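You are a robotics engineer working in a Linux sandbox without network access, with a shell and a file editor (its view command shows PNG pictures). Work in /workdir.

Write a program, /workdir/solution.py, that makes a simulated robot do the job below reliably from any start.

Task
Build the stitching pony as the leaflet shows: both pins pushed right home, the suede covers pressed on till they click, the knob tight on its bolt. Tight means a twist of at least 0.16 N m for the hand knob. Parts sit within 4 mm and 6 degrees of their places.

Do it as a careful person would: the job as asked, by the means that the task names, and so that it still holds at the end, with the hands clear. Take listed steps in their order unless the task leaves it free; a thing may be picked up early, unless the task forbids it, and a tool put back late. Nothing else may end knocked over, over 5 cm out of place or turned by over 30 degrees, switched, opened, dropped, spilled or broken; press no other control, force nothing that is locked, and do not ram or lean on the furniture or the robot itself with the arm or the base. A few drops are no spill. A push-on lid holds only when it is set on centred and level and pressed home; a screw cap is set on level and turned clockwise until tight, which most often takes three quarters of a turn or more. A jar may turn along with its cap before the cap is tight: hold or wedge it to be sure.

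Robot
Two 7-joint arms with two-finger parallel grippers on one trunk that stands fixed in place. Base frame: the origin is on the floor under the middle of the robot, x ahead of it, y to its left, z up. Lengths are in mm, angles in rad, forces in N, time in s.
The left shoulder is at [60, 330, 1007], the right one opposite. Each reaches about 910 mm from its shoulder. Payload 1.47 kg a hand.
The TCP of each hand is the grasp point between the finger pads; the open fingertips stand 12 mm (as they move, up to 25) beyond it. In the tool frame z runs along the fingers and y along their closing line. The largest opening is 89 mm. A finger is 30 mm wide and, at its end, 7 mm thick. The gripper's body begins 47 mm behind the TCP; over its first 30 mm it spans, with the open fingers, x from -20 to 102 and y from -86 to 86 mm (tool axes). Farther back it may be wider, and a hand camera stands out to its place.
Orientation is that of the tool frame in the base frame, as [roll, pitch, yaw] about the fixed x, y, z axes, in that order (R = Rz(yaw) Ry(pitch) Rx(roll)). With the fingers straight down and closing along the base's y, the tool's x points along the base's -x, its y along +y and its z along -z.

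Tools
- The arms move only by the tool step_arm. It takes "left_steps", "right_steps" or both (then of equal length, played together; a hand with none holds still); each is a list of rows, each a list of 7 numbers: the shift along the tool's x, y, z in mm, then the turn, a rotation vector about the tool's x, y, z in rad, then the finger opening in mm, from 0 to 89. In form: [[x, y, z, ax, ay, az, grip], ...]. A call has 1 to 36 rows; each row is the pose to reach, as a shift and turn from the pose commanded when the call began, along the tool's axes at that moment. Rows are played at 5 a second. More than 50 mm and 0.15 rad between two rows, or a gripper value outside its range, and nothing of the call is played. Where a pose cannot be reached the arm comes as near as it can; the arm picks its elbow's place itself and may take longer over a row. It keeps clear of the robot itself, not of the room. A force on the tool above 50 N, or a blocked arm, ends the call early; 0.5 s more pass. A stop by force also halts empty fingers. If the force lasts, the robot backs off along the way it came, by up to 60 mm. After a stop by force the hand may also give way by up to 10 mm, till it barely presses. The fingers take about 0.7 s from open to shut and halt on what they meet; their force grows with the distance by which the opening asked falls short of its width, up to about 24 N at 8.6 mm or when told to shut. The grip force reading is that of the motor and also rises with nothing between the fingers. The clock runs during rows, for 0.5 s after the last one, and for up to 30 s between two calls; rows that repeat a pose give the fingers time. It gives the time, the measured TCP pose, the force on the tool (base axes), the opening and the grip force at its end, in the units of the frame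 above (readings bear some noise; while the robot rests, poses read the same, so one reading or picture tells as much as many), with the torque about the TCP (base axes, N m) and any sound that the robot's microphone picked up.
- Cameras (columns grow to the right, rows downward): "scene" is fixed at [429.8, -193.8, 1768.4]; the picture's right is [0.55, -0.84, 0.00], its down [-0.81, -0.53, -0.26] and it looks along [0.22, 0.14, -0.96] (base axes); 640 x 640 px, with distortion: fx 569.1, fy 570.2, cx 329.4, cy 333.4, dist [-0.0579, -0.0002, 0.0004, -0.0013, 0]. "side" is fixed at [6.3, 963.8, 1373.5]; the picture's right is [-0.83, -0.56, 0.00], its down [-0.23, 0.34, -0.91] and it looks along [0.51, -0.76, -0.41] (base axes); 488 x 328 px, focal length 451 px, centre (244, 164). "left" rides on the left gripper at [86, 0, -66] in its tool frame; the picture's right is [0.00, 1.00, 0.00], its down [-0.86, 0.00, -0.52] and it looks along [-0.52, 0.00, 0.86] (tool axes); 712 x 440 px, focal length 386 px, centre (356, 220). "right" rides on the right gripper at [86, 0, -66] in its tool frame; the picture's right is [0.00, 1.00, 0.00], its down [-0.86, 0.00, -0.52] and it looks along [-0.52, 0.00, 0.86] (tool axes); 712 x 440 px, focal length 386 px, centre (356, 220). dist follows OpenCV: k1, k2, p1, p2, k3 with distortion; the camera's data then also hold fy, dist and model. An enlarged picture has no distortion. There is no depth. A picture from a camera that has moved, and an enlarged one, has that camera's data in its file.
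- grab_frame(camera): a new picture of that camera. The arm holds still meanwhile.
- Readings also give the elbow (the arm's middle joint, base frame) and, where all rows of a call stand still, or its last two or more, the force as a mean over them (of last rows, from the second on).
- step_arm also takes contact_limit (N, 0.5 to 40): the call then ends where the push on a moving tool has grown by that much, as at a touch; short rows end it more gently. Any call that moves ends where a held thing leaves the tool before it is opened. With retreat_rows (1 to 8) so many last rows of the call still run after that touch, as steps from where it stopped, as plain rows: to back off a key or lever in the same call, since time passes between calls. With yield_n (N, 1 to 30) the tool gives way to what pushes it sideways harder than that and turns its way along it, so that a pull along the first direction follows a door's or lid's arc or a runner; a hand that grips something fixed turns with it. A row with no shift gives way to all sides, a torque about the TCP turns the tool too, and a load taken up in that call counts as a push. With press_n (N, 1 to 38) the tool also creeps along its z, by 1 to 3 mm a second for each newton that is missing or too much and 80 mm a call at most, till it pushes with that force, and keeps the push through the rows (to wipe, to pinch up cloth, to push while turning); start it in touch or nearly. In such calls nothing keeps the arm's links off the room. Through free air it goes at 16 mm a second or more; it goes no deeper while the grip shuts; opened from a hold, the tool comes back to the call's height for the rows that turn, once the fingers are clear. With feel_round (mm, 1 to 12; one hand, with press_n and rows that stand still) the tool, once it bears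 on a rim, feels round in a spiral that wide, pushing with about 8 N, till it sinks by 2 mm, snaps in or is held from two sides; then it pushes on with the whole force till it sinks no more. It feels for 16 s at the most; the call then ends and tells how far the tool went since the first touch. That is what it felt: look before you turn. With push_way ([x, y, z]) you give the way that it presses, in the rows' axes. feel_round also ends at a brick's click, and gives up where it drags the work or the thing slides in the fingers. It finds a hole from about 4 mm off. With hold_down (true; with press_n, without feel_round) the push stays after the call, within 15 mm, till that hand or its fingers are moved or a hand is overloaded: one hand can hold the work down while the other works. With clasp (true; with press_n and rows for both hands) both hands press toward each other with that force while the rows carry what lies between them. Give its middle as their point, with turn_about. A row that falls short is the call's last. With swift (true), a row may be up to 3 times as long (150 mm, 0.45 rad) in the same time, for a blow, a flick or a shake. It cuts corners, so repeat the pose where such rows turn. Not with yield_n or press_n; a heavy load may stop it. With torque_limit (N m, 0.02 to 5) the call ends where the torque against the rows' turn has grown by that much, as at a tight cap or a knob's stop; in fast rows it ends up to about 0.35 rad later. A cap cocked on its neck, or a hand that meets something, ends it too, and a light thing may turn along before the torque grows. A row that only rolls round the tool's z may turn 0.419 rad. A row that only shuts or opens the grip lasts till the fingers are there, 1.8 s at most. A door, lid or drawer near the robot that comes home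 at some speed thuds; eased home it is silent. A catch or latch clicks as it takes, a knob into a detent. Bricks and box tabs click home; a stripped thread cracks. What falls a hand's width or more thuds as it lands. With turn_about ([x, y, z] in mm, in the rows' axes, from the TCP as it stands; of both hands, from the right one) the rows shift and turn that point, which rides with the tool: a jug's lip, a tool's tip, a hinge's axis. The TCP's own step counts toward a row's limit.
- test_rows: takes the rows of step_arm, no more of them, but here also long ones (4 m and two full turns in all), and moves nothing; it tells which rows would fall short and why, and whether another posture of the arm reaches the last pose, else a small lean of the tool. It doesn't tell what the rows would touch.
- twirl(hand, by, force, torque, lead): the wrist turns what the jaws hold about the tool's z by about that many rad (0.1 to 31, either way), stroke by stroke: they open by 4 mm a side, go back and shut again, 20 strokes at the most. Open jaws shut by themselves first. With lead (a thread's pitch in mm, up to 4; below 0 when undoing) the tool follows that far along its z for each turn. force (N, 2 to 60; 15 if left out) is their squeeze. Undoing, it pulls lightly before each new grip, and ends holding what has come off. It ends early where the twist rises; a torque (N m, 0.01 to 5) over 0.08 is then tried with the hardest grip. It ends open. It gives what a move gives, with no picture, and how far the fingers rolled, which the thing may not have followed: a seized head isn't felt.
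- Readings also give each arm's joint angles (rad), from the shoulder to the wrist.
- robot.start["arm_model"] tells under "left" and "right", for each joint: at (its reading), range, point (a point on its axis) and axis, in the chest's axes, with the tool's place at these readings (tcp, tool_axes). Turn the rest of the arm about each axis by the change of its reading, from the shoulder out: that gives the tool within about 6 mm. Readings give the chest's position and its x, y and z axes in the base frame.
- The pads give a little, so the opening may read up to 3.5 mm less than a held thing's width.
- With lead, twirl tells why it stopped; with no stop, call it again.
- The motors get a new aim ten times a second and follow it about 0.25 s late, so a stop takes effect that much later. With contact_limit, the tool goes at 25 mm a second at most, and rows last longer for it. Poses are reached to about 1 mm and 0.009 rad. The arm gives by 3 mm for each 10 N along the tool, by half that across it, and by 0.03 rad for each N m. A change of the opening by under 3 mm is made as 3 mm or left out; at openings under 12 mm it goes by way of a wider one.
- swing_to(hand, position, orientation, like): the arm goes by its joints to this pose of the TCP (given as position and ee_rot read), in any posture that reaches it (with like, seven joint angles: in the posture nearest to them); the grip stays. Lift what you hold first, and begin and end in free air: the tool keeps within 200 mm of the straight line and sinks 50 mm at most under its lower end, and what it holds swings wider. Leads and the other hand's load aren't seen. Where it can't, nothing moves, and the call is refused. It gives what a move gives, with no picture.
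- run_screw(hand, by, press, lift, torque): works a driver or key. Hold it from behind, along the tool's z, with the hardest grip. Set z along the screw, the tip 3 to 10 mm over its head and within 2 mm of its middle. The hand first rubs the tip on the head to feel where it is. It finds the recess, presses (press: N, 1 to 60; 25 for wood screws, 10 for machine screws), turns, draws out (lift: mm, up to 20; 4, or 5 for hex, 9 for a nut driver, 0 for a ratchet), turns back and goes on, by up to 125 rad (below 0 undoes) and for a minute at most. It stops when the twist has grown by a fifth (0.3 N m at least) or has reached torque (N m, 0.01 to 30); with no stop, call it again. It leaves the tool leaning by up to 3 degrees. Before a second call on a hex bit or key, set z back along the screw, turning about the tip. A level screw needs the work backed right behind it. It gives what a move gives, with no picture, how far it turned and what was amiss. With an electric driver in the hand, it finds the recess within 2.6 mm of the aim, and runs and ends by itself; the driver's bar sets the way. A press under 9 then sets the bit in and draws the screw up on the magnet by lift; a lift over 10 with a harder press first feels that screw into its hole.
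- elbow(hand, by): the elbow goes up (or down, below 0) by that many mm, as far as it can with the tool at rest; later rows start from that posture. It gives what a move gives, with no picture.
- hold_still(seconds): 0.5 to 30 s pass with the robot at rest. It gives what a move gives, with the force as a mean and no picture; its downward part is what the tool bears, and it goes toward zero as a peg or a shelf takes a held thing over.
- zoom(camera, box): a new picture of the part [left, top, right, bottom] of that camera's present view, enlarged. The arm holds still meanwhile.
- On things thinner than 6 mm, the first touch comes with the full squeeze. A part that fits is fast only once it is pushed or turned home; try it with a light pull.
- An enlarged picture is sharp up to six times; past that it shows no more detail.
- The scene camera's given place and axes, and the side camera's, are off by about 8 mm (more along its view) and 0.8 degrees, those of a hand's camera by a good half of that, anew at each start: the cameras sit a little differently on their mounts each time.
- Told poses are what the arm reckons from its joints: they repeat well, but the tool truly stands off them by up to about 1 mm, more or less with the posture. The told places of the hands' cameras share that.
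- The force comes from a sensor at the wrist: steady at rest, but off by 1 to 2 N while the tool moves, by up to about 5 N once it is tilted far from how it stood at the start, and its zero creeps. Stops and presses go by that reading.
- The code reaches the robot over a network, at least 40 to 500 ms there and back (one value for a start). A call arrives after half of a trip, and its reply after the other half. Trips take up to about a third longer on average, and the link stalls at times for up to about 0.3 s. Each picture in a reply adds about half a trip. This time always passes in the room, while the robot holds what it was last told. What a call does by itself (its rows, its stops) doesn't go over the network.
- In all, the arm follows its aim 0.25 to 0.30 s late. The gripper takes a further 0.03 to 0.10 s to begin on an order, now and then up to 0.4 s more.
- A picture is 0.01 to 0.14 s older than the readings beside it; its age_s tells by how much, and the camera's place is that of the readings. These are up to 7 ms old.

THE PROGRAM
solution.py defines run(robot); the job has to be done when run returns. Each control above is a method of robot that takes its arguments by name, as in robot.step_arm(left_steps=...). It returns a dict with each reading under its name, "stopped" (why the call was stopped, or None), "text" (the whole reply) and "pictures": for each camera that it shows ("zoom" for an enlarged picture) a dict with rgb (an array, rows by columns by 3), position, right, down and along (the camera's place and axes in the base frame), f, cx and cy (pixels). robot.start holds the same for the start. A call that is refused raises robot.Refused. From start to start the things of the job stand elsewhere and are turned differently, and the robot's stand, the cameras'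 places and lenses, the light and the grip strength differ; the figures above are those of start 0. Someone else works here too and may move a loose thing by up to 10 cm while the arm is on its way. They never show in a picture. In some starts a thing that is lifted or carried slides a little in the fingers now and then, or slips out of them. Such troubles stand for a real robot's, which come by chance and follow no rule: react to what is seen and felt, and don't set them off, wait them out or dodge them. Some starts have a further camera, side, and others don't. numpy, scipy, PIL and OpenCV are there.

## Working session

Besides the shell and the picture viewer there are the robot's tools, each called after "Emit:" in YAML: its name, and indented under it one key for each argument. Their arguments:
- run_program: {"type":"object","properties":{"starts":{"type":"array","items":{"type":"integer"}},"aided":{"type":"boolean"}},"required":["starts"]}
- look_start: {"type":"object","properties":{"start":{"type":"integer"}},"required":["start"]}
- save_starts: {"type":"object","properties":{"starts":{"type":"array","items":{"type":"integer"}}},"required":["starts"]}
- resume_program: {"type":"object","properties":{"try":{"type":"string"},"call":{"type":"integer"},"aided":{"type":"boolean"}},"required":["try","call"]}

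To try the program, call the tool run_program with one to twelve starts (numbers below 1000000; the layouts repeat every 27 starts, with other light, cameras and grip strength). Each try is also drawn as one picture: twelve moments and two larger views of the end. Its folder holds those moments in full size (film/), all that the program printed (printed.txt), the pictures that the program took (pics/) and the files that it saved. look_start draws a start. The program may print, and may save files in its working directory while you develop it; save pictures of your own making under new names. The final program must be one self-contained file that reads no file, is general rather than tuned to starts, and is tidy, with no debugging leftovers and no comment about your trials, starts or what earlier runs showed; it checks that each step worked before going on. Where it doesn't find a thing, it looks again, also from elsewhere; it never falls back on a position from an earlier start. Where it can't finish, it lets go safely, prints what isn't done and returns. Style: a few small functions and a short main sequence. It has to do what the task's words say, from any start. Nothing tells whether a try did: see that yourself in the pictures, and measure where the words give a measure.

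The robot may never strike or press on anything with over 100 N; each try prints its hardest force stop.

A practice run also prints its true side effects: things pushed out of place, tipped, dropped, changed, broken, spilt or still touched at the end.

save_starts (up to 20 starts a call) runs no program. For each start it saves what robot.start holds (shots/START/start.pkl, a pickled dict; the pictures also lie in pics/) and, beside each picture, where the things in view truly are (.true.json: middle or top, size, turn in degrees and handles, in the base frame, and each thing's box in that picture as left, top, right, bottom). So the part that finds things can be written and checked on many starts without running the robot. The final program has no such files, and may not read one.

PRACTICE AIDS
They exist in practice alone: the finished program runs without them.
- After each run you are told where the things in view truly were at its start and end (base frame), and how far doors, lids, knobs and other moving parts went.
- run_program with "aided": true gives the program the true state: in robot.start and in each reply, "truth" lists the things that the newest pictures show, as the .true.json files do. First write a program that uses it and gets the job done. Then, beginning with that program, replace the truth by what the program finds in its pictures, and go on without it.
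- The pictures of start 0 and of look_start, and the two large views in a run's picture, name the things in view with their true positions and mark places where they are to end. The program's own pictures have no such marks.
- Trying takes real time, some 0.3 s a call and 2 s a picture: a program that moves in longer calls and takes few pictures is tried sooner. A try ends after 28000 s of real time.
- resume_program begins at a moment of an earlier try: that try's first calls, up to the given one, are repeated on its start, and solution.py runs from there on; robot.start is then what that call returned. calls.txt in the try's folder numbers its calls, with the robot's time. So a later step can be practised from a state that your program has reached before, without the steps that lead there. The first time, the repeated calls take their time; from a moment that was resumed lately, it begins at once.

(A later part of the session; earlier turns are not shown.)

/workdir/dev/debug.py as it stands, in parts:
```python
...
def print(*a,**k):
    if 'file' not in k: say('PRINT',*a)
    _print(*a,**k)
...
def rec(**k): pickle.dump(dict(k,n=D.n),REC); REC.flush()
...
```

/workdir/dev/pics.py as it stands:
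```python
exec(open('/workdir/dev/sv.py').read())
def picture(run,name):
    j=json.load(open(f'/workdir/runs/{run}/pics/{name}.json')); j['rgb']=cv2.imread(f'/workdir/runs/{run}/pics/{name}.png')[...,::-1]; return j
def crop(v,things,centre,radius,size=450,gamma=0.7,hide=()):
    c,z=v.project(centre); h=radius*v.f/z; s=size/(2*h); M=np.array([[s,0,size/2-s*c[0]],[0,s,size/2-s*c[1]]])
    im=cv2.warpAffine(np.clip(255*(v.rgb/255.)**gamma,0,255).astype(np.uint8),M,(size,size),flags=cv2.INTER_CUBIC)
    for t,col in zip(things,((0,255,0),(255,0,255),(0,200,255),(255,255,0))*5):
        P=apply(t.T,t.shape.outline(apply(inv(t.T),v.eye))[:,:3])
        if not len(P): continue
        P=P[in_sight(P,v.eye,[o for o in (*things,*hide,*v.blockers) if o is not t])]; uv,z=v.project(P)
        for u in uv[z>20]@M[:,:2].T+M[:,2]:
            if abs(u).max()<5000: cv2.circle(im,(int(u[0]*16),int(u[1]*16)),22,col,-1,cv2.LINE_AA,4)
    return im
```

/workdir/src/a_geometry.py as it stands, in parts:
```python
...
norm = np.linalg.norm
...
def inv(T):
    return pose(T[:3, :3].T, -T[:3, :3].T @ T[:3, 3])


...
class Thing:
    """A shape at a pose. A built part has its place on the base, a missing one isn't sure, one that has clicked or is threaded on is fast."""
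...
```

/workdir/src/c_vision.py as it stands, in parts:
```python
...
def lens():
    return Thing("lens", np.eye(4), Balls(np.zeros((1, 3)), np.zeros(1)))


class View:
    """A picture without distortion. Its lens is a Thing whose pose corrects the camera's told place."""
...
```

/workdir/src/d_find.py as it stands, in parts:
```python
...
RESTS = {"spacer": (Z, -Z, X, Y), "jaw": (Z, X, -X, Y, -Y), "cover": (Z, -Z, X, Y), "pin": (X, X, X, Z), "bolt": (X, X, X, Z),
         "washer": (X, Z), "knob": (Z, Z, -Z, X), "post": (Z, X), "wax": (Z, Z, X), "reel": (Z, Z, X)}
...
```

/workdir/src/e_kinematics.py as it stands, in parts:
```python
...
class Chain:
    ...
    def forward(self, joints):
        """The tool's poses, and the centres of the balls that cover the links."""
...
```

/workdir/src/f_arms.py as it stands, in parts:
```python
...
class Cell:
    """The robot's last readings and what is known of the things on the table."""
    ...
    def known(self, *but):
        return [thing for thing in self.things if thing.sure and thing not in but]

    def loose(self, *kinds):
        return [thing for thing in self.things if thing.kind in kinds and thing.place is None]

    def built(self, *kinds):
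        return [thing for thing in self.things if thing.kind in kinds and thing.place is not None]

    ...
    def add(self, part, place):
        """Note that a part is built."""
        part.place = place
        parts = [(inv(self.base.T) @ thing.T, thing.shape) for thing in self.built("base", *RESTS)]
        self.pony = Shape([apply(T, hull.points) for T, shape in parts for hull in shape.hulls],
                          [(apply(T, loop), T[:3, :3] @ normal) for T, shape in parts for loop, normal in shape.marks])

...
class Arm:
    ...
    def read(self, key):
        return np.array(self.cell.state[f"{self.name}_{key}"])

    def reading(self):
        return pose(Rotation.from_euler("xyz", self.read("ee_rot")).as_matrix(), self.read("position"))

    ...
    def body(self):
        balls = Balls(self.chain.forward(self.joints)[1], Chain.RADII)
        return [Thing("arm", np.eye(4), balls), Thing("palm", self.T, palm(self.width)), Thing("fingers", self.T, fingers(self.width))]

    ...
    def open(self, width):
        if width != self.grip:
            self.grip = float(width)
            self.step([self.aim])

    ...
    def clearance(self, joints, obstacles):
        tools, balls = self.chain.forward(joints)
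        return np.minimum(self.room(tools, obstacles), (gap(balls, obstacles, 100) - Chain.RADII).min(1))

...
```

```bash
cd /workdir; grep "find\|trouble" runs/030_start17/log.txt | cut -c1-130 | sed -n '5,40p'; grep "find" runs/030_start14/log.txt | cut -c1-130 | sed -n '5,40p'; grep -h "swing_to\|REFUSED" runs/030_start17/log.txt | cut -c1-220 | head -40;  grep -c REFUSED runs/030_*/log.txt; grep -c swing_to runs/030_*/log.txt
```

```text
[31 55s c5] find base [715.3 -48.7 769.3] up [-0.0, 0.0, 1.0] 0.89 16 views true[0.3 1.3 0.3]
[31 55s c6] find parts board [ 685.1 -339.3  753.6] up [-0.0, -0.0, 1.0] 0.84 8 views true[ 0.1  0.7 -0.4]
[31 55s c7] find jaw board [661.4 241.  758.6] up [0.0, 0.0, 1.0] 0.71 8 views true[0.4 1.  0.6]
[31 55s c8] find leaflet [1058.7 -179.8  875.5] up [-0.0, 0.0, 1.0] 0.72 16 views
[31 55s c10] find jaw [695.  243.3 845.4] up [-0.0, -0.0, 1.0] 0.82 15 views true[-0.   0.3  1.4]
[31 55s c11] find jaw [750.8 296.9 844.6] up [-0.01, 0.0, 1.0] 0.84 15 views true[0.8 0.9 0.6]
[31 55s c13] find spacer [ 812.6 -105.7  768. ] up [0.0, -0.0, 1.0] 0.92 15 views true[0.6 0.3 0. ]
[31 55s c15] find cover [852.7 130.1 748.5] up [1.0, -0.01, 0.05] 0.77 15 views true[0.7 1.1 1.5]
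[31 55s c16] find cover [654.7 156.1 762.6] up [0.0, 0.0, 1.0] 0.84 15 views true[0.7 1.1 1.6]
[31 55s c18] find knob [ 667.  -364.2  762.6] up [-0.02, 0.02, 1.0] 0.84 15 views true[-0.   0.8  0.6]
[31 55s c19] find wax [ 762.3 -360.4  761.9] up [0.01, 0.02, 1.0] 0.83 15 views true[ 0.3  0.6 -0.1]
[31 55s c21] find reel [ 745.2 -427.5  771. ] up [0.0, -0.0, 1.0] 0.79 15 views true[ 0.2  0.5 -1. ]
[31 55s c23] find post [ 670.2 -419.7  782.9] up [0.0, -0.01, 1.0] 0.87 15 views true[ 0.2  0.3 -1.1]
[31 55s c24] find washer [ 670.1 -263.8  762.1] up [0.75, -0.66, -0.02] 0.83 15 views true[ 0.1  1.2 -0.9]
[31 55s c25] find pin [640.3 290.5 765.4] up [0.99, 0.12, 0.01] 0.83 15 views true[0.3 0.5 0.4]
[31 55s c26] find pin [ 589.8 -382.1  763.9] up [0.99, -0.16, 0.02] 0.81 15 views true[-0.2  0.9 -1.1]
[31 55s c29] find bolt [567.2 256.4 765.4] up [0.99, 0.16, 0.01] 0.78 15 views true[0.2 0.4 0.4]
[31 62s c5] find base [ 661.  -127.9  770.1] up [-0.0, -0.0, 1.0] 0.86 16 views true[1.  1.1 1.1]
[31 62s c6] find parts board [ 634.6 -382.   754.6] up [-0.0, 0.0, 1.0] 0.81 8 views true[1.6 1.  0.6]
[31 62s c7] find jaw board [638.3 196.6 759.6] up [0.0, 0.0, 1.0] 0.69 8 views true[-0.7  0.6  1.6]
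[31 62s c9] find leaflet [1045.2 -213.6  875.9] up [-0.0, 0.0, 1.0] 0.59 16 views
[31 62s c11] find jaw [723.3 167.9 845.7] up [-0.0, 0.0, 1.0] 0.80 15 views true[0.3 0.9 1.7]
[31 62s c14] find jaw [660.7 246.5 762.8] up [-1.0, 0.07, 0.06] 0.74 15 views true[-0.3  0.5 -0.2]
[31 62s c16] find spacer [ 794.9 -285.5  772.3] up [0.11, -0.15, 0.98] 0.81 15 views true[0.9 1.5 0.3]
[31 62s c18] find cover [749.3  29.7 748.9] up [1.0, -0.0, -0.04] 0.83 15 views true[0.3 1.7 1.9]
[31 62s c19] find cover [571.7  71.1 756. ] up [0.96, -0.25, -0.07] 0.82 15 views true[0.7 1.1 1. ]
[31 62s c22] find knob [ 619.3 -381.5  762.9] up [-0.02, -0.02, 1.0] 0.79 15 views true[1.3 0.5 0.9]
[31 62s c23] find wax [ 719.4 -384.9  762.9] up [0.01, -0.0, 1.0] 0.84 15 views true[1.4 1.1 0.9]
[31 62s c25] find reel [ 716.4 -464.9  773. ] up [-0.0, 0.01, 1.0] 0.76 15 views true[1.4 1.1 1. ]
[31 62s c26] find post [ 616.2 -461.   784.8] up [-0.02, -0.01, 1.0] 0.80 15 views true[1.2 1.  0.8]
[31 62s c28] find washer [ 622.  -305.5  763.7] up [0.93, -0.37, -0.04] 0.78 15 views true[1.  1.5 0.7]
[31 62s c30] find pin [ 537.5 -421.7  765.1] up [1.0, -0.0, 0.0] 0.79 15 views true[0.5 0.3 0.1]
[31 62s c32] find pin [662.2 292.5 756.9] up [0.99, 0.11, -0.07] 0.78 15 views true[ 0.2 -0.5  0.9]
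[31 62s c35] find bolt [543.7 206.8 765.2] up [0.91, -0.42, -0.01] 0.69 15 views true[-0.3 -0.2  0.2]
[48 125s c32] swing_to left dq 5.15 t 6.6 err 0.02 0.4 None 
[50 134s c32] swing_to left dq 2.05 t 3.2 err 0.12 0.5 None 
[52 143s c33] swing_to left dq 2.87 t 4.1 err 0.01 0.7 None 
[54 148s c33] swing_to left dq 1.34 t 2.4 err 0.03 0.5 None 
[56 156s c33] swing_to left dq 1.16 t 2.1 err 0.00 0.3 None 
[60 168s c33] swing_to left dq 1.18 t 2.2 err 0.03 0.5 None 
[62 176s c33] swing_to left dq 0.76 t 2.6 err 0.02 0.3 None 
[64 186s c33] swing_to left dq 1.49 t 2.7 err 0.06 0.4 None 
[66 192s c33] swing_to left dq 1.31 t 3.1 err 0.01 1.1 None 
[68 198s c33] swing_to left dq 1.74 t 2.8 err 0.02 0.6 None 
[72 213s c33] swing_to left dq 4.32 t 5.7 err 0.01 0.2 None 
[74 220s c33] swing_to left dq 4.00 t 5.3 err 0.04 1.1 None 
[76 226s c33] swing_to left dq 0.68 t 1.8 err 0.03 0.7 None 
[77 228s c33] swing_to left dq 0.52 t 2.2 err 0.00 1.9 None 
[79 239s c33] swing_to left dq 0.71 t 2.5 err 0.01 1.2 None 
[80 241s c33] swing_to left dq 0.90 t 2.0 err 0.03 0.5 None 
[82 253s c33] swing_to left dq 2.74 t 3.9 err 0.01 1.0 None 
[86 270s c33] swing_to left dq 3.70 t 5.0 err 0.02 0.6 None 
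[89 281s c33] swing_to left dq 1.37 t 2.4 err 0.10 0.7 None 
[91 292s c33] swing_to left dq 2.72 t 3.9 err 0.02 0.3 None 
[93 300s c33] swing_to left dq 0.61 t 1.7 err 0.02 0.8 None 
[95 307s c33] swing_to left dq 2.08 t 4.0 err 0.10 0.7 None 
[100 325s c33] swing_to left dq 2.16 t 3.3 err 0.04 0.6 None 
[102 334s c34] swing_to left dq 2.80 t 4.0 err 0.02 0.6 None 
[105 347s c34] swing_to left dq 3.09 t 4.3 err 0.01 0.5 None 
[107 354s c34] swing_to left dq 0.81 t 2.1 err 0.04 0.6 None 
[109 362s c34] swing_to left dq 4.37 t 5.8 err 0.03 0.7 None 
[114 380s c34] swing_to right dq 1.58 t 2.6 err 0.01 0.4 None 
[116 387s c34] swing_to right dq 2.02 t 3.1 err 0.09 0.4 None 
[118 391s c34] swing_to right dq 1.41 t 2.4 err 0.01 0.8 None 
[120 401s c34] swing_to right dq 1.58 t 2.7 err 0.01 0.6 None 
[122 410s c34] swing_to right dq 1.86 t 2.9 err 0.01 0.7 None 
[126 424s c34] swing_to right dq 2.90 t 4.2 err 0.03 1.0 None 
[127 425s c34] swing_to right dq 0.11 t 1.0 err 0.00 0.7 None 
[130 437s c34] swing_to right dq 1.14 t 2.2 err 0.01 0.3 None 
[132 443s c34] swing_to right dq 2.30 t 3.5 err 0.04 0.5 None 
[134 452s c34] swing_to right dq 2.13 t 3.2 err 0.00 0.6 None 
[137 465s c34] swing_to right dq 2.09 t 3.3 err 0.03 0.7 None 
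[141 476s c34] swing_to right dq 1.83 t 2.9 err 0.02 0.4 None 
[144 487s c34] swing_to right dq 1.10 t 2.1 err 0.01 0.5 None 
runs/030_start14/log.txt:0
runs/030_start17/log.txt:0
runs/030_start14/log.txt:69
runs/030_start17/log.txt:54
```

```bash
cd /workdir; export OMP_NUM_THREADS=1 OPENBLAS_NUM_THREADS=1; cat > dev/rec.py <<'E'
exec(open('/workdir/dev/pics.py').read())
def records(run):
    out=[]
    with open(f'/workdir/runs/{run}/rec.pkl','rb') as f:
        while 1:
            try: out.append(pickle.load(f))
            except EOFError: return out
class Run:
    def __init__(s,run):
        s.run=run; s.recs=records(run); s.start=s.recs[0]['start']; s.cell=Cell(types.SimpleNamespace(start=s.start))
        s.pics={r['k']:r for r in s.recs if r['what']=='picture'}
        s.files=sorted([f for f in glob.glob(f'/workdir/runs/{run}/pics/*.png') if '/000_' not in f],key=lambda f:int(f.split('/')[-1].split('_')[0]))[-len(s.pics):] if s.pics else []
        cks=sorted(glob.glob(f'/workdir/runs/{run}/ck*.pkl'))
        s.ck=pickle.load(open(cks[0],'rb')) if cks else None
    def view(s,k,T,kind='lens'):
        r=s.pics[k]; c=s.cell; c.state.update(r['state'])
        for a in c.arms: a.T=a.reading()
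        p=dict(r['pic'],rgb=cv2.imread(s.files[k-1])[...,::-1]); L=lens(); L.T,L.kind=T,kind
        if r['cam']=='scene': v=View(p,L,c.left.body()+c.right.body()); L.grey=s.ck and s.ck['scene'][1]
        else:
            a=getattr(c,r['cam']); v=View(p,L); a.T=v.told@inv(a.mount); v.blockers=a.body()[2:]+a.other.body(); L.grey=s.ck and s.ck['arms'][a is c.right][1]
        v.rgb,v.cam=p['rgb'],r['cam']; return v
    def world(s,things,arms=()):
        c=s.cell; c.things=[]
        for k,T,p,su,f in things:
            if k=='clutter': continue
            t=Thing(k,T); t.place,t.sure,t.fast=p,su,f; c.things.append(t)
        c.base=c.loose('base')[0] if c.loose('base') else c.built('base')[0]
        for t in c.built(*RESTS)[:1]: c.add(t,t.place)
        for a,(T,hold,span,load) in zip(c.arms,arms): a.T,a.hold,a.span,a.load=T,hold,span,c.things[load] if load is not None else None
    def event(s,r):
        views=[s.view(*v) for v in r['views']]; s.world(r['things'],r['arms'])
        return s.cell,views,s.cell.things[r['index']] if r['index'] is not None else Thing(*r['thing'][:2])
E
cat > /tmp/w/k1.py <<'E'
exec(open('/workdir/dev/rec.py').read())
for run in('030_start17','030_start14'):
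    R=Run(run); R.world(R.ck['things']); c=R.cell; rows=[]
    for r in R.recs:
        if r['what']=='move' and r['control']=='swing_to':
            a=getattr(c,r['args']['hand']); q0=r['before'][a.name][0]; c.state.update(r['state']); q1=a.joints
            Q=np.linspace(q0,q1,60); T=a.chain.forward(Q)[0]; p=T[:,:3,3]
            dip=min(p[0,2],p[-1,2])-p[:,2].min(); u=np.clip((p-p[0])@(p[-1]-p[0])/norm(p[-1]-p[0])**2,0,1); dev=norm(p-p[0]-np.outer(u,p[-1]-p[0]),axis=1).max()
            cl=a.clearance(Q,c.known())
            rows.append((r['dt']-1.1*np.abs(q1-q0).max(),np.abs(q1-q0).max(),np.abs(q1-q0).argmax(),dip,dev,cl.min(),norm(p[-1]-p[0]),norm(np.diff(p,axis=0),axis=1).max()*59/max(np.abs(q1-q0).max(),.01)))
    rows=np.array(sorted(rows)); print(rows[-14:]); print(rows[:-14].max(0),rows[:-14].min(0))
E
python3 /tmp/w/k1.py
```

```text
[[  1.01   0.63   0.     4.99  12.77  24.84 191.17 407.23]
 [  1.02   4.35   6.     0.   290.36  30.   229.56 248.86]
 [  1.04   2.88   6.     1.81  47.64  25.34 401.9  166.53]
 [  1.04   2.79   6.     0.    10.97  30.   171.46  63.09]
 [  1.06   2.31   4.     0.   174.8   30.   266.89 425.7 ]
 [  1.06   0.67   6.     0.    34.96  30.   267.7  494.19]
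 [  1.06   2.31   6.     0.   176.28  30.   284.07 332.8 ]
 [  1.17   0.85   6.     0.    22.86  24.58 218.07 290.32]
 [  1.63   0.52   5.     0.    20.65  30.   249.68 520.1 ]
 [  1.67   1.3    5.     0.5   90.5   30.   298.56 414.56]
 [  1.72   0.71   3.     0.    18.43  30.   223.34 384.24]
 [  1.77   0.75   5.     0.    19.07  30.   201.23 346.46]
 [  1.79   1.56   4.    12.14  40.1   30.   271.99 254.38]
 [  1.82   1.98   4.     0.   216.37  30.   310.07 452.38]]
[  1.     5.13   6.    50.47 232.69  30.   431.83 508.5 ] [ 0.83  0.11  2.    0.    0.47 21.24 31.73 34.7 ]
[[  1.18   0.65   6.     0.     2.3   30.   157.19 283.94]
 [  1.23   0.97   4.     0.    47.06  30.   274.32 465.44]
 [  1.69   2.19   4.     0.    21.23  30.   148.78  96.34]
 [  1.72   0.62   2.     0.12  16.33  30.   179.21 350.11]
 [  1.72   1.07   6.     0.    14.23  30.   194.22 191.06]
 [  1.73   1.43   6.     0.    13.4   29.73 235.34 171.77]
 [  1.73   0.43   1.     0.     9.62  24.3  189.66 448.04]
 [  1.76   1.31   6.     3.39  12.78  30.   103.69 100.7 ]
 [  1.79   1.01   0.     0.07  51.37  30.   442.63 595.04]
 [  1.8    2.09   0.    48.5   74.75  30.   189.34 209.85]
 [  1.84   0.96   4.     0.    41.39  30.   190.75 281.06]
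 [  1.84   1.69   6.     0.    48.07  30.   172.23 160.95]
 [  1.89   0.1    1.     0.     0.51  23.06  48.77 513.78]
 [  1.9    2.27   6.     0.    93.43  30.   214.63 183.87]]
[  1.18   4.71   6.   110.92 170.15  30.   400.39 654.59] [ 0.9   0.19  1.    0.    3.14 15.52 48.91 36.01]
```

```bash
cd /workdir; wc -l src/*; ls runs | tail -20
```

```text
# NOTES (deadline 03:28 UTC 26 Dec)
Leaflet order: 1 base; 2 spacer into socket middle (holes low, along base axis); 3 two jaws (bent inward); 4 two pins from opposite ends;
5 two covers; 6 bolt from the post-hole end ("left"); 7 washer; 8 knob (hub first); 9 wax into recess + post into small hole; 10 reel on post.
Layouts (27): base any yaw; jaws standing/leaning/lying on things; covers lying; spacer sometimes lying; pins sometimes off cradle.
shots/0..19,27,28 saved (layouts 20..26 kept unseen so far). Table z=740, boards' top 749.
Table axis-aligned, 1350x800; right wall y = (mid between boards) - 675 +-15 (worst -620); leaflet = A-frame 420 wide, foot x 750-920, yaw +-15.
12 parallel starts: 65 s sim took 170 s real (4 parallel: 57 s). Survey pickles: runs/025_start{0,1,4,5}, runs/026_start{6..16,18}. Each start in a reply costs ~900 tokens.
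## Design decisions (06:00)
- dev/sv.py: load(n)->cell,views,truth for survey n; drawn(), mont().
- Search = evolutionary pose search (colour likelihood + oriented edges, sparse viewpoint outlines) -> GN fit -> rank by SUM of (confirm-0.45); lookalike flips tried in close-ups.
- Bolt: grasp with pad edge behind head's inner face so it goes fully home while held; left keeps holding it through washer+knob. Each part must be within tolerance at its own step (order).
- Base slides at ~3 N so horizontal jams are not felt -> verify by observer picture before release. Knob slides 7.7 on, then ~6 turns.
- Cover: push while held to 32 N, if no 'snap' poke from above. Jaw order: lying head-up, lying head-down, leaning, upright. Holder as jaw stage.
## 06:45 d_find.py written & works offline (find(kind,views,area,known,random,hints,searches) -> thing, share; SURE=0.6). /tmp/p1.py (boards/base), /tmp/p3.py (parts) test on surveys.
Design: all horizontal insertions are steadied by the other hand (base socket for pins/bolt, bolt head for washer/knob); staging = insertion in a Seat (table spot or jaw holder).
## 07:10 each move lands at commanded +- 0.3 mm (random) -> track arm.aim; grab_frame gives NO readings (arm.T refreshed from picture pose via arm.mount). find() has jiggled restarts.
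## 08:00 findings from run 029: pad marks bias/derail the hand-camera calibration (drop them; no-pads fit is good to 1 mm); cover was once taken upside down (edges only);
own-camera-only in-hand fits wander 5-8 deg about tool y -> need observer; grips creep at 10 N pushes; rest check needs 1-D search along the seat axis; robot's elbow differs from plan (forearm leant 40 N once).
  238 src/a_geometry.py
  102 src/b_parts.py
  154 src/c_vision.py
  222 src/d_find.py
   84 src/e_kinematics.py
  269 src/f_arms.py
  120 src/g_grasps.py
  134 src/h_look.py
  202 src/i_seats.py
  100 src/j_hands.py
  162 src/k_fitting.py
  112 src/z_main.py
 1899 total
025_start4
025_start5
026_start10
026_start11
026_start12
026_start13
026_start14
026_start15
026_start16
026_start18
026_start6
026_start7
026_start8
026_start9
027_start17
028_start17
029_start17
029_start6
030_start14
030_start17
```

```bash
cd /workdir; cat src/a_*.py src/b_*.py
```

```text
import collections
import contextlib
import functools
import itertools

import cv2
import numpy as np
from scipy.linalg import block_diag
from scipy.sparse.csgraph import dijkstra
from scipy.spatial import ConvexHull
from scipy.spatial.distance import cdist
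from scipy.spatial.transform import Rotation

# ---------------------------------------------------------------- geometry

X, Y, Z = np.eye(3)
rad = np.radians
norm = np.linalg.norm


def unit(v):
    v = np.asarray(v, float)
    return v / np.maximum(norm(v, axis=-1, keepdims=True), 1e-12)


def pose(R=np.eye(3), p=(0, 0, 0)):
    T = np.eye(4)
    T[:3, :3], T[:3, 3] = R, p
    return T


def shift(*p):
    return pose(p=np.ravel(p))


def turn(vector, about=(0, 0, 0)):
    R = Rotation.from_rotvec(vector).as_matrix()
    return pose(R, about - R @ about)


def inv(T):
    return pose(T[:3, :3].T, -T[:3, :3].T @ T[:3, 3])


def apply(T, points):
    return np.asarray(points) @ T[:3, :3].T + T[:3, 3]


def rotvec(T):
    return Rotation.from_matrix(T[:3, :3]).as_rotvec()


def frame(z, x, p=(0, 0, 0)):
    """The pose at p with this z axis and its x axis as near to x as can be."""
    z = unit(z)
    y = unit(np.cross(z, np.asarray(x) + [1e-7, 2e-7, 3e-7]))
    return pose(np.c_[np.cross(y, z), y, z], p)


def blend(A, B, share):
    D = inv(A) @ B
    return A @ pose(turn(rotvec(D) * share)[:3, :3], D[:3, 3] * share)


def box(xs, ys, zs):
    return np.array(list(itertools.product(xs, ys, zs)), float)


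def ring(radius, z, sides=24):
    a = np.arange(sides) * 2 * np.pi / sides
    return np.c_[radius * np.cos(a), radius * np.sin(a), np.full(sides, z)]


def lathe(*profile):
    return np.vstack([ring(radius, z) for radius, z in profile])


def prism(profile, half):
    return np.array([(x, y, z) for x, z in profile for y in (-half, half)], float)


def mark(loop, normal, at):
    """The outline of a hole in the face with this normal."""
    return apply(frame(normal, Y, at), loop), np.asarray(normal, float)


def oblong(a, b):
    return np.array([(-a, -b, 0), (a, -b, 0), (a, b, 0), (-a, b, 0)], float)


class Shape:
    """A union of convex solids, with marks (outlines of holes) on their faces."""

    def __init__(self, solids, marks=(), step=3.0):
        self.hulls = [ConvexHull(s) for s in solids]
        self.planes = [np.unique(h.equations.round(5), axis=0) for h in self.hulls]
        self.corners = np.vstack(solids)
        self.low, self.high = self.corners.min(0), self.corners.max(0)
        self.middle, self.radius = (self.low + self.high) / 2, norm(self.high - self.low) / 2
        self.marks, self.step = marks, step

    def edges(self):
        """Rows of point, tangent, the normals on both sides, and how squarely both must face the eye for the edge to show."""
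        lines = [line for hull in self.hulls for line in self._hull_lines(hull)]
        edges = self._real(self._sample(lines, self.step))
        lines = [(a, b, n, n, 0.3) for loop, n in self.marks for a, b in zip(loop, np.roll(loop, 1, 0))]
        return np.vstack([edges, self._sample(lines, self.step)]) if lines else edges

    def skin(self):
        """Points spread over the surface."""
        step = max(self.step, 4.0)
        skin = np.vstack([h.points[h.vertices] for h in self.hulls] + [self._skin(h, step) for h in self.hulls])
        skin = skin[self.distance(skin) > -0.3]
        return skin[np.sort(np.unique((skin / step).round(), axis=0, return_index=True)[1])]

    @functools.cache
    def spread(self, step):
        """Points on the surface, about this far apart."""
        return self.skin[np.unique((self.skin / step).round(), axis=0, return_index=True)[1]]

    @staticmethod
    def _hull_lines(hull):
        for i, others in enumerate(hull.neighbors):
            for k, j in enumerate(others):
                n, m = hull.equations[i, :3], hull.equations[j, :3]
                if j > i and n @ m < 0.9999:
                    yield (*hull.points[np.delete(hull.simplices[i], k)], n, m, 0.12 if n @ m < 0.9 else 1)

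    @staticmethod
    def _sample(lines, step):
        rows = []
        for a, b, n, m, facing in lines:
            count = max(1, round(norm(b - a) / step))
            rows += [np.r_[a + (b - a) * (k + 0.5) / count, unit(b - a), n, m, facing] for k in range(count)]
        return np.array(rows)

    def _real(self, edges):
        """Leave out the seams where two solids meet flush."""
        p, n, m = edges[:, :3], edges[:, 6:9], edges[:, 9:12]
        cos = (n * m).sum(1, keepdims=True)
        shut_n = self.distance(p + 0.1 * n - 0.3 * unit(m - cos * n)) < 0
        shut_m = self.distance(p + 0.1 * m - 0.3 * unit(n - cos * m)) < 0
        hollow = self.distance(p + 0.3 * unit(n + m)) < 0
        return edges[~(shut_n | shut_m) | (hollow & (shut_n != shut_m))]

    @staticmethod
    def _skin(hull, step):
        points = []
        for a, b, c in hull.points[hull.simplices]:
            n = int(max(norm(b - a), norm(c - a), norm(c - b)) / step) + 1
            u, v = np.triu_indices(n + 1)
            points.append(a + np.outer(u / n, b - a) + np.outer(1 - v / n, c - a))
        return np.vstack(points)

    def distance(self, points):
        """A lower bound on the distance from the shape, below zero inside it."""
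        return np.min([(planes[:, :3] @ points.T + planes[:, 3:]).max(0) for planes in self.planes], axis=0)

    def hides(self, points, eye, margin=-0.25):
        """Whether the shape, grown by the margin, lies between each point and the eye."""
        hidden = np.zeros(len(points), bool)
        for planes in self.planes:
            a = planes[:, :3] @ points.T + planes[:, 3:] - margin
            b = (planes[:, :3] @ eye + planes[:, 3] - margin)[:, None]
            t = a / np.where(np.abs(a - b) < 1e-9, 1e-9, a - b)
            enter = np.where((a > 0) & (b <= 0), t, 0).max(0)
            leave = np.where((a <= 0) & (b > 0), t, 1).min(0)
            hidden |= (enter < leave) & ~((a > 0) & (b > 0)).any(0)
        return hidden

    def outline(self, eye):
        """The edge samples that show from the eye."""
        e = self.edges
        sight = unit(eye - e[:, :3])
        a, b = (sight * e[:, 6:9]).sum(1), (sight * e[:, 9:12]).sum(1)
        e = e[((a > 0) != (b > 0)) | (np.minimum(a, b) > e[:, 12])]
        return e[~self.hides(e[:, :3], eye)]


class Balls:
    """A union of spheres, to stand for an arm."""

    def __init__(self, centres, radii):
        self.centres, self.radii = centres, radii
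        self.low, self.high = (centres - radii[:, None]).min(0), (centres + radii[:, None]).max(0)
        self.middle, self.radius = (self.low + self.high) / 2, norm(self.high - self.low) / 2

    def distance(self, points):
        return (cdist(self.centres, points) - self.radii[:, None]).min(0)

    def hides(self, points, eye, margin=0.0):
        sight, offset = points - eye, self.centres - eye
        along = offset @ unit(sight).T
        aside = (offset**2).sum(1)[:, None] - along**2
        return ((aside < (self.radii[:, None] + margin) ** 2) & (along > 0) & (along < norm(sight, axis=1))).any(0)


class Thing:
    """A shape at a pose. A built part has its place on the base, a missing one isn't sure, one that has clicked or is threaded on is fast."""

    def __init__(self, kind, T, shape=None):
        self.kind, self.T, self.shape = kind, T, shape or SHAPES[kind]
        self.place, self.sure, self.fast = None, True, False

    @property
    def middle(self):
        return apply(self.T, self.shape.middle)

    def at(self, T):
        return Thing(self.kind, T, self.shape)

    def hides(self, points, eye, margin):
        back = inv(self.T)
        return self.shape.hides(apply(back, points), apply(back, eye), margin)


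def gap(points, things, cap=30.0, table=True):
    """How far the points are from the things and the table, up to the cap."""
    flat = points.reshape(-1, 3)
    gaps = np.minimum(flat[:, 2] - TABLE if table else np.full(len(flat), cap), cap)
    low, high = flat.min(0), flat.max(0)
    for thing in things:
        shape, middle = thing.shape, thing.middle
        if norm(np.clip(middle, low, high) - middle) < shape.radius + cap:
            local = (flat - thing.T[:3, 3]) @ thing.T[:3, :3]
            inside = np.abs(local - shape.middle) < (shape.high - shape.low) / 2 + cap
            near = np.flatnonzero(inside[:, 0] & inside[:, 1] & inside[:, 2])
            if len(near):
                gaps[near] = np.minimum(gaps[near], shape.distance(local[near]))
    return gaps.reshape(points.shape[:-1])


def carry(poses, points):
    """The points at each of the poses."""
    poses = np.asarray(poses)
    return points @ np.swapaxes(poses[..., :3, :3], -1, -2) + poses[..., None, :3, 3]


# ---------------------------------------------------------------- the parts and the gripper (mm)

TABLE = 740.0
SIDES = (1, -1)
HALF_TURN = turn(np.pi * Z)


def block(x, y, dx, dy, top, foot=9):
    return box((x - dx / 2, x + dx / 2), (y - dy / 2, y + dy / 2), (foot, top))


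def walls(x, y, outer, inner, top, foot=9):
    (a, b), (c, d) = outer, inner
    return [block(x, y + s * (b + d) / 4, a, (b - d) / 2, top, foot) for s in SIDES] + [
        block(x + s * (a + c) / 4, y, (a - c) / 2, d, top, foot) for s in SIDES]


def cradle(x, y, slot, floor):
    return [block(x, y, 8, slot + 8, floor)] + [block(x, y + s * (slot / 2 + 2), 8, 4, floor + 6, floor) for s in SIDES]


def bores(radius, x, y, z):
    return [mark(ring(radius, 0, 12), s * X, (s * x, k * y, z)) for s in SIDES for k in SIDES]


SHAPES = {
    "base": Shape(
        [block(0, 0, 260, 90, 18, 0), *walls(0, 0, (87.1, 75.5), (63.3, 50.7), 57.9, 18)]
        + [block(s * 23.55, 0, 16.2, 50.7, 25.8, 18) for s in SIDES],
        [mark(ring(5.1, 0, 12), Z, (-100, 0, 18)), mark(ring(19, 0), Z, (100, 0, 18))]
        + [mark(ring(5, 0, 12), s * k * X, (s * x, -12 * s, 43)) for s in SIDES for k, x in ((1, 43.55), (-1, 31.65))]),
    "spacer": Shape([np.r_[block(0, 0, 30, 50, 56, 4), block(0, 0, 28, 48, 0, 0)]], bores(4.8, 15, 12, 25)),
    "jaw": Shape(
        [np.r_[block(0, 0, 16, 50, 130, 4), block(0, 0, 13.4, 47.4, 0, 0)],
         prism([(-8, 130), (8, 130), (22, 164), (22, 170), (6, 170), (-8, 146)], 25),
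         np.r_[block(14, 0, 8, 48, 188.5, 170), block(14, 0, 5, 46, 190, 190)]],
        bores(4.8, 8, 12, 17) + [mark(oblong(5.3, 5.3), s * X, (s * 8, 0, 100)) for s in SIDES]),
    "pin": Shape([lathe((8, -20), (9, -19), (9, 0)), lathe((4, 0), (4, 66.5), (1.8, 74))], step=2),
    "cover": Shape([block(0, 0, 14.5, 54.5, 24.4, 0)],
                   [mark(oblong(24.4, 4.5), -Z, 0 * Z)] + [mark([26 * X, -26 * X], s * X, (s * 7.25, 0, 21.3)) for s in SIDES], step=2),
    "bolt": Shape([lathe((6, -10.8), (11, -8), (11, 0)), np.r_[block(0, 0, 10.1, 10.1, 10.8, 0), block(0, 0, 8, 8, 12, 12)],
                   lathe((4, 12), (4, 84.5), (3, 85.5))], step=2),
    "washer": Shape([lathe((13.7, -2.8), (13.7, 2.8))], [mark(ring(4.6, 0), s * Z, s * 2.8 * Z) for s in SIDES], step=2),
    "knob": Shape(
        [lathe((9.5, 0), (9.5, 10)), lathe((15.7, 10), (15.7, 27))]
        + [np.r_[ring(4, 10.1, 16), ring(4, 26.9, 16)] + p for p in ring(14, 0, 6)],
        [mark(ring(4.2, 0), Z, 27 * Z), mark(ring(4.2, 0), -Z, 0 * Z)], step=2),
    "post": Shape([lathe((4.2, 0), (5, 0.8), (5, 69.2), (4.2, 70))], step=2),
    "wax": Shape([lathe((17.5, 0), (17.9, 1), (17.9, 24), (16, 26))], step=2),
    "reel": Shape([lathe((16.8, 0), (18.5, 2.7), (18.5, 43.3), (16.8, 46))],
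                  [mark(ring(r, 0), s * Z, (23 + 23 * s) * Z) for r in (5.4, 9.2) for s in SIDES], step=2),
    "jaw board": Shape(
        [block(0, 0, 240, 260, 9, 0), *walls(-70, 85, (34, 68), (18, 52), 37), *walls(20, 85, (34, 68), (18, 52), 37),
         block(85, 85, 7, 40, 19), block(85, 0, 7, 40, 19), *cradle(-70, -25, 9, 20), *cradle(-20, -25, 9, 20),
         *cradle(-40, -95, 12, 19), *cradle(15, -95, 9, 20)], step=5),
    "parts board": Shape(
        [block(0, 0, 240, 260, 9, 0), *walls(-75, -15, (15, 37), (7, 29), 16), block(0, -15, 7, 7, 15),
         block(80, -15, 28, 28, 29), block(80, 85, 8, 8, 15), *cradle(13, -95, 9, 20), *cradle(63, -95, 9, 20)], step=5),
    "board": Shape([block(0, 0, 240, 260, 9, 0)], step=5),
    "leaflet": Shape([prism([(-141, 0), (141, 0), (0, 268)], 210)], step=12),
    "wall": Shape([box((-500, 1500), (-300, 0), (0, 2000))], step=500),
}


def fingertip(width):
    """How far the fingertips stand beyond the TCP: they swing forward as they shut."""
    return np.sqrt(55**2 - (width / 2 - 9) ** 2) - 30.2


@functools.cache
def fingers(width):
    tip, y, solids = fingertip(width), width / 2, []
    for s in SIDES:
        solids += [np.vstack([box((-x, x), (s * y, s * (y + 6)), (tip - z,)) for x, z in ((11.5, 0), (14.5, 1.5), (16, 5), (16, 41))]),
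                   box((-8.5, 8.5), (s * (y + 6), s * (y + 11)), (tip - 41, tip - 6)),
                   box((-14, 14), (s * (y + 3), s * (y + 20)), (tip - 56, tip - 37))]
    return Shape(solids)


@functools.cache
def palm(width):
    tip, y = fingertip(width), width / 2
    links = [np.r_[box((-14, 14), (s * (y + 3), s * (y + 34)), (tip - 68, tip - 52)),
                   box((-9, 9), (s * 15, s * (y + 41)), (-97, -78))] for s in SIDES]
    body = np.r_[box((-20, 30), (-40, 40), (-47,)), box((-26, 32), (-52, 52), (-80,)), ring(41, -150, 12)]
    camera = prism([(73, -72), (96, -59), (109, -84), (85, -100)], 15)
    strut = prism([(33, -115), (33, -128), (86, -94), (80, -85)], 6)
    wrist = np.r_[ring(41, -150, 12), ring(41, -200, 12)]
    return Shape([*links, body, camera, strut, wrist, box((-57, -28), (-18, 18), (-122, -78))], step=10)


@functools.cache
def hand_points(width, step):
    return np.r_[fingers(width).spread(step), palm(width).spread(1.6 * step + 4)]


@functools.cache
def fingertips(width):
    points = fingers(width).spread(5)
    return points[points[:, 2] > fingertip(width) - 4]
```

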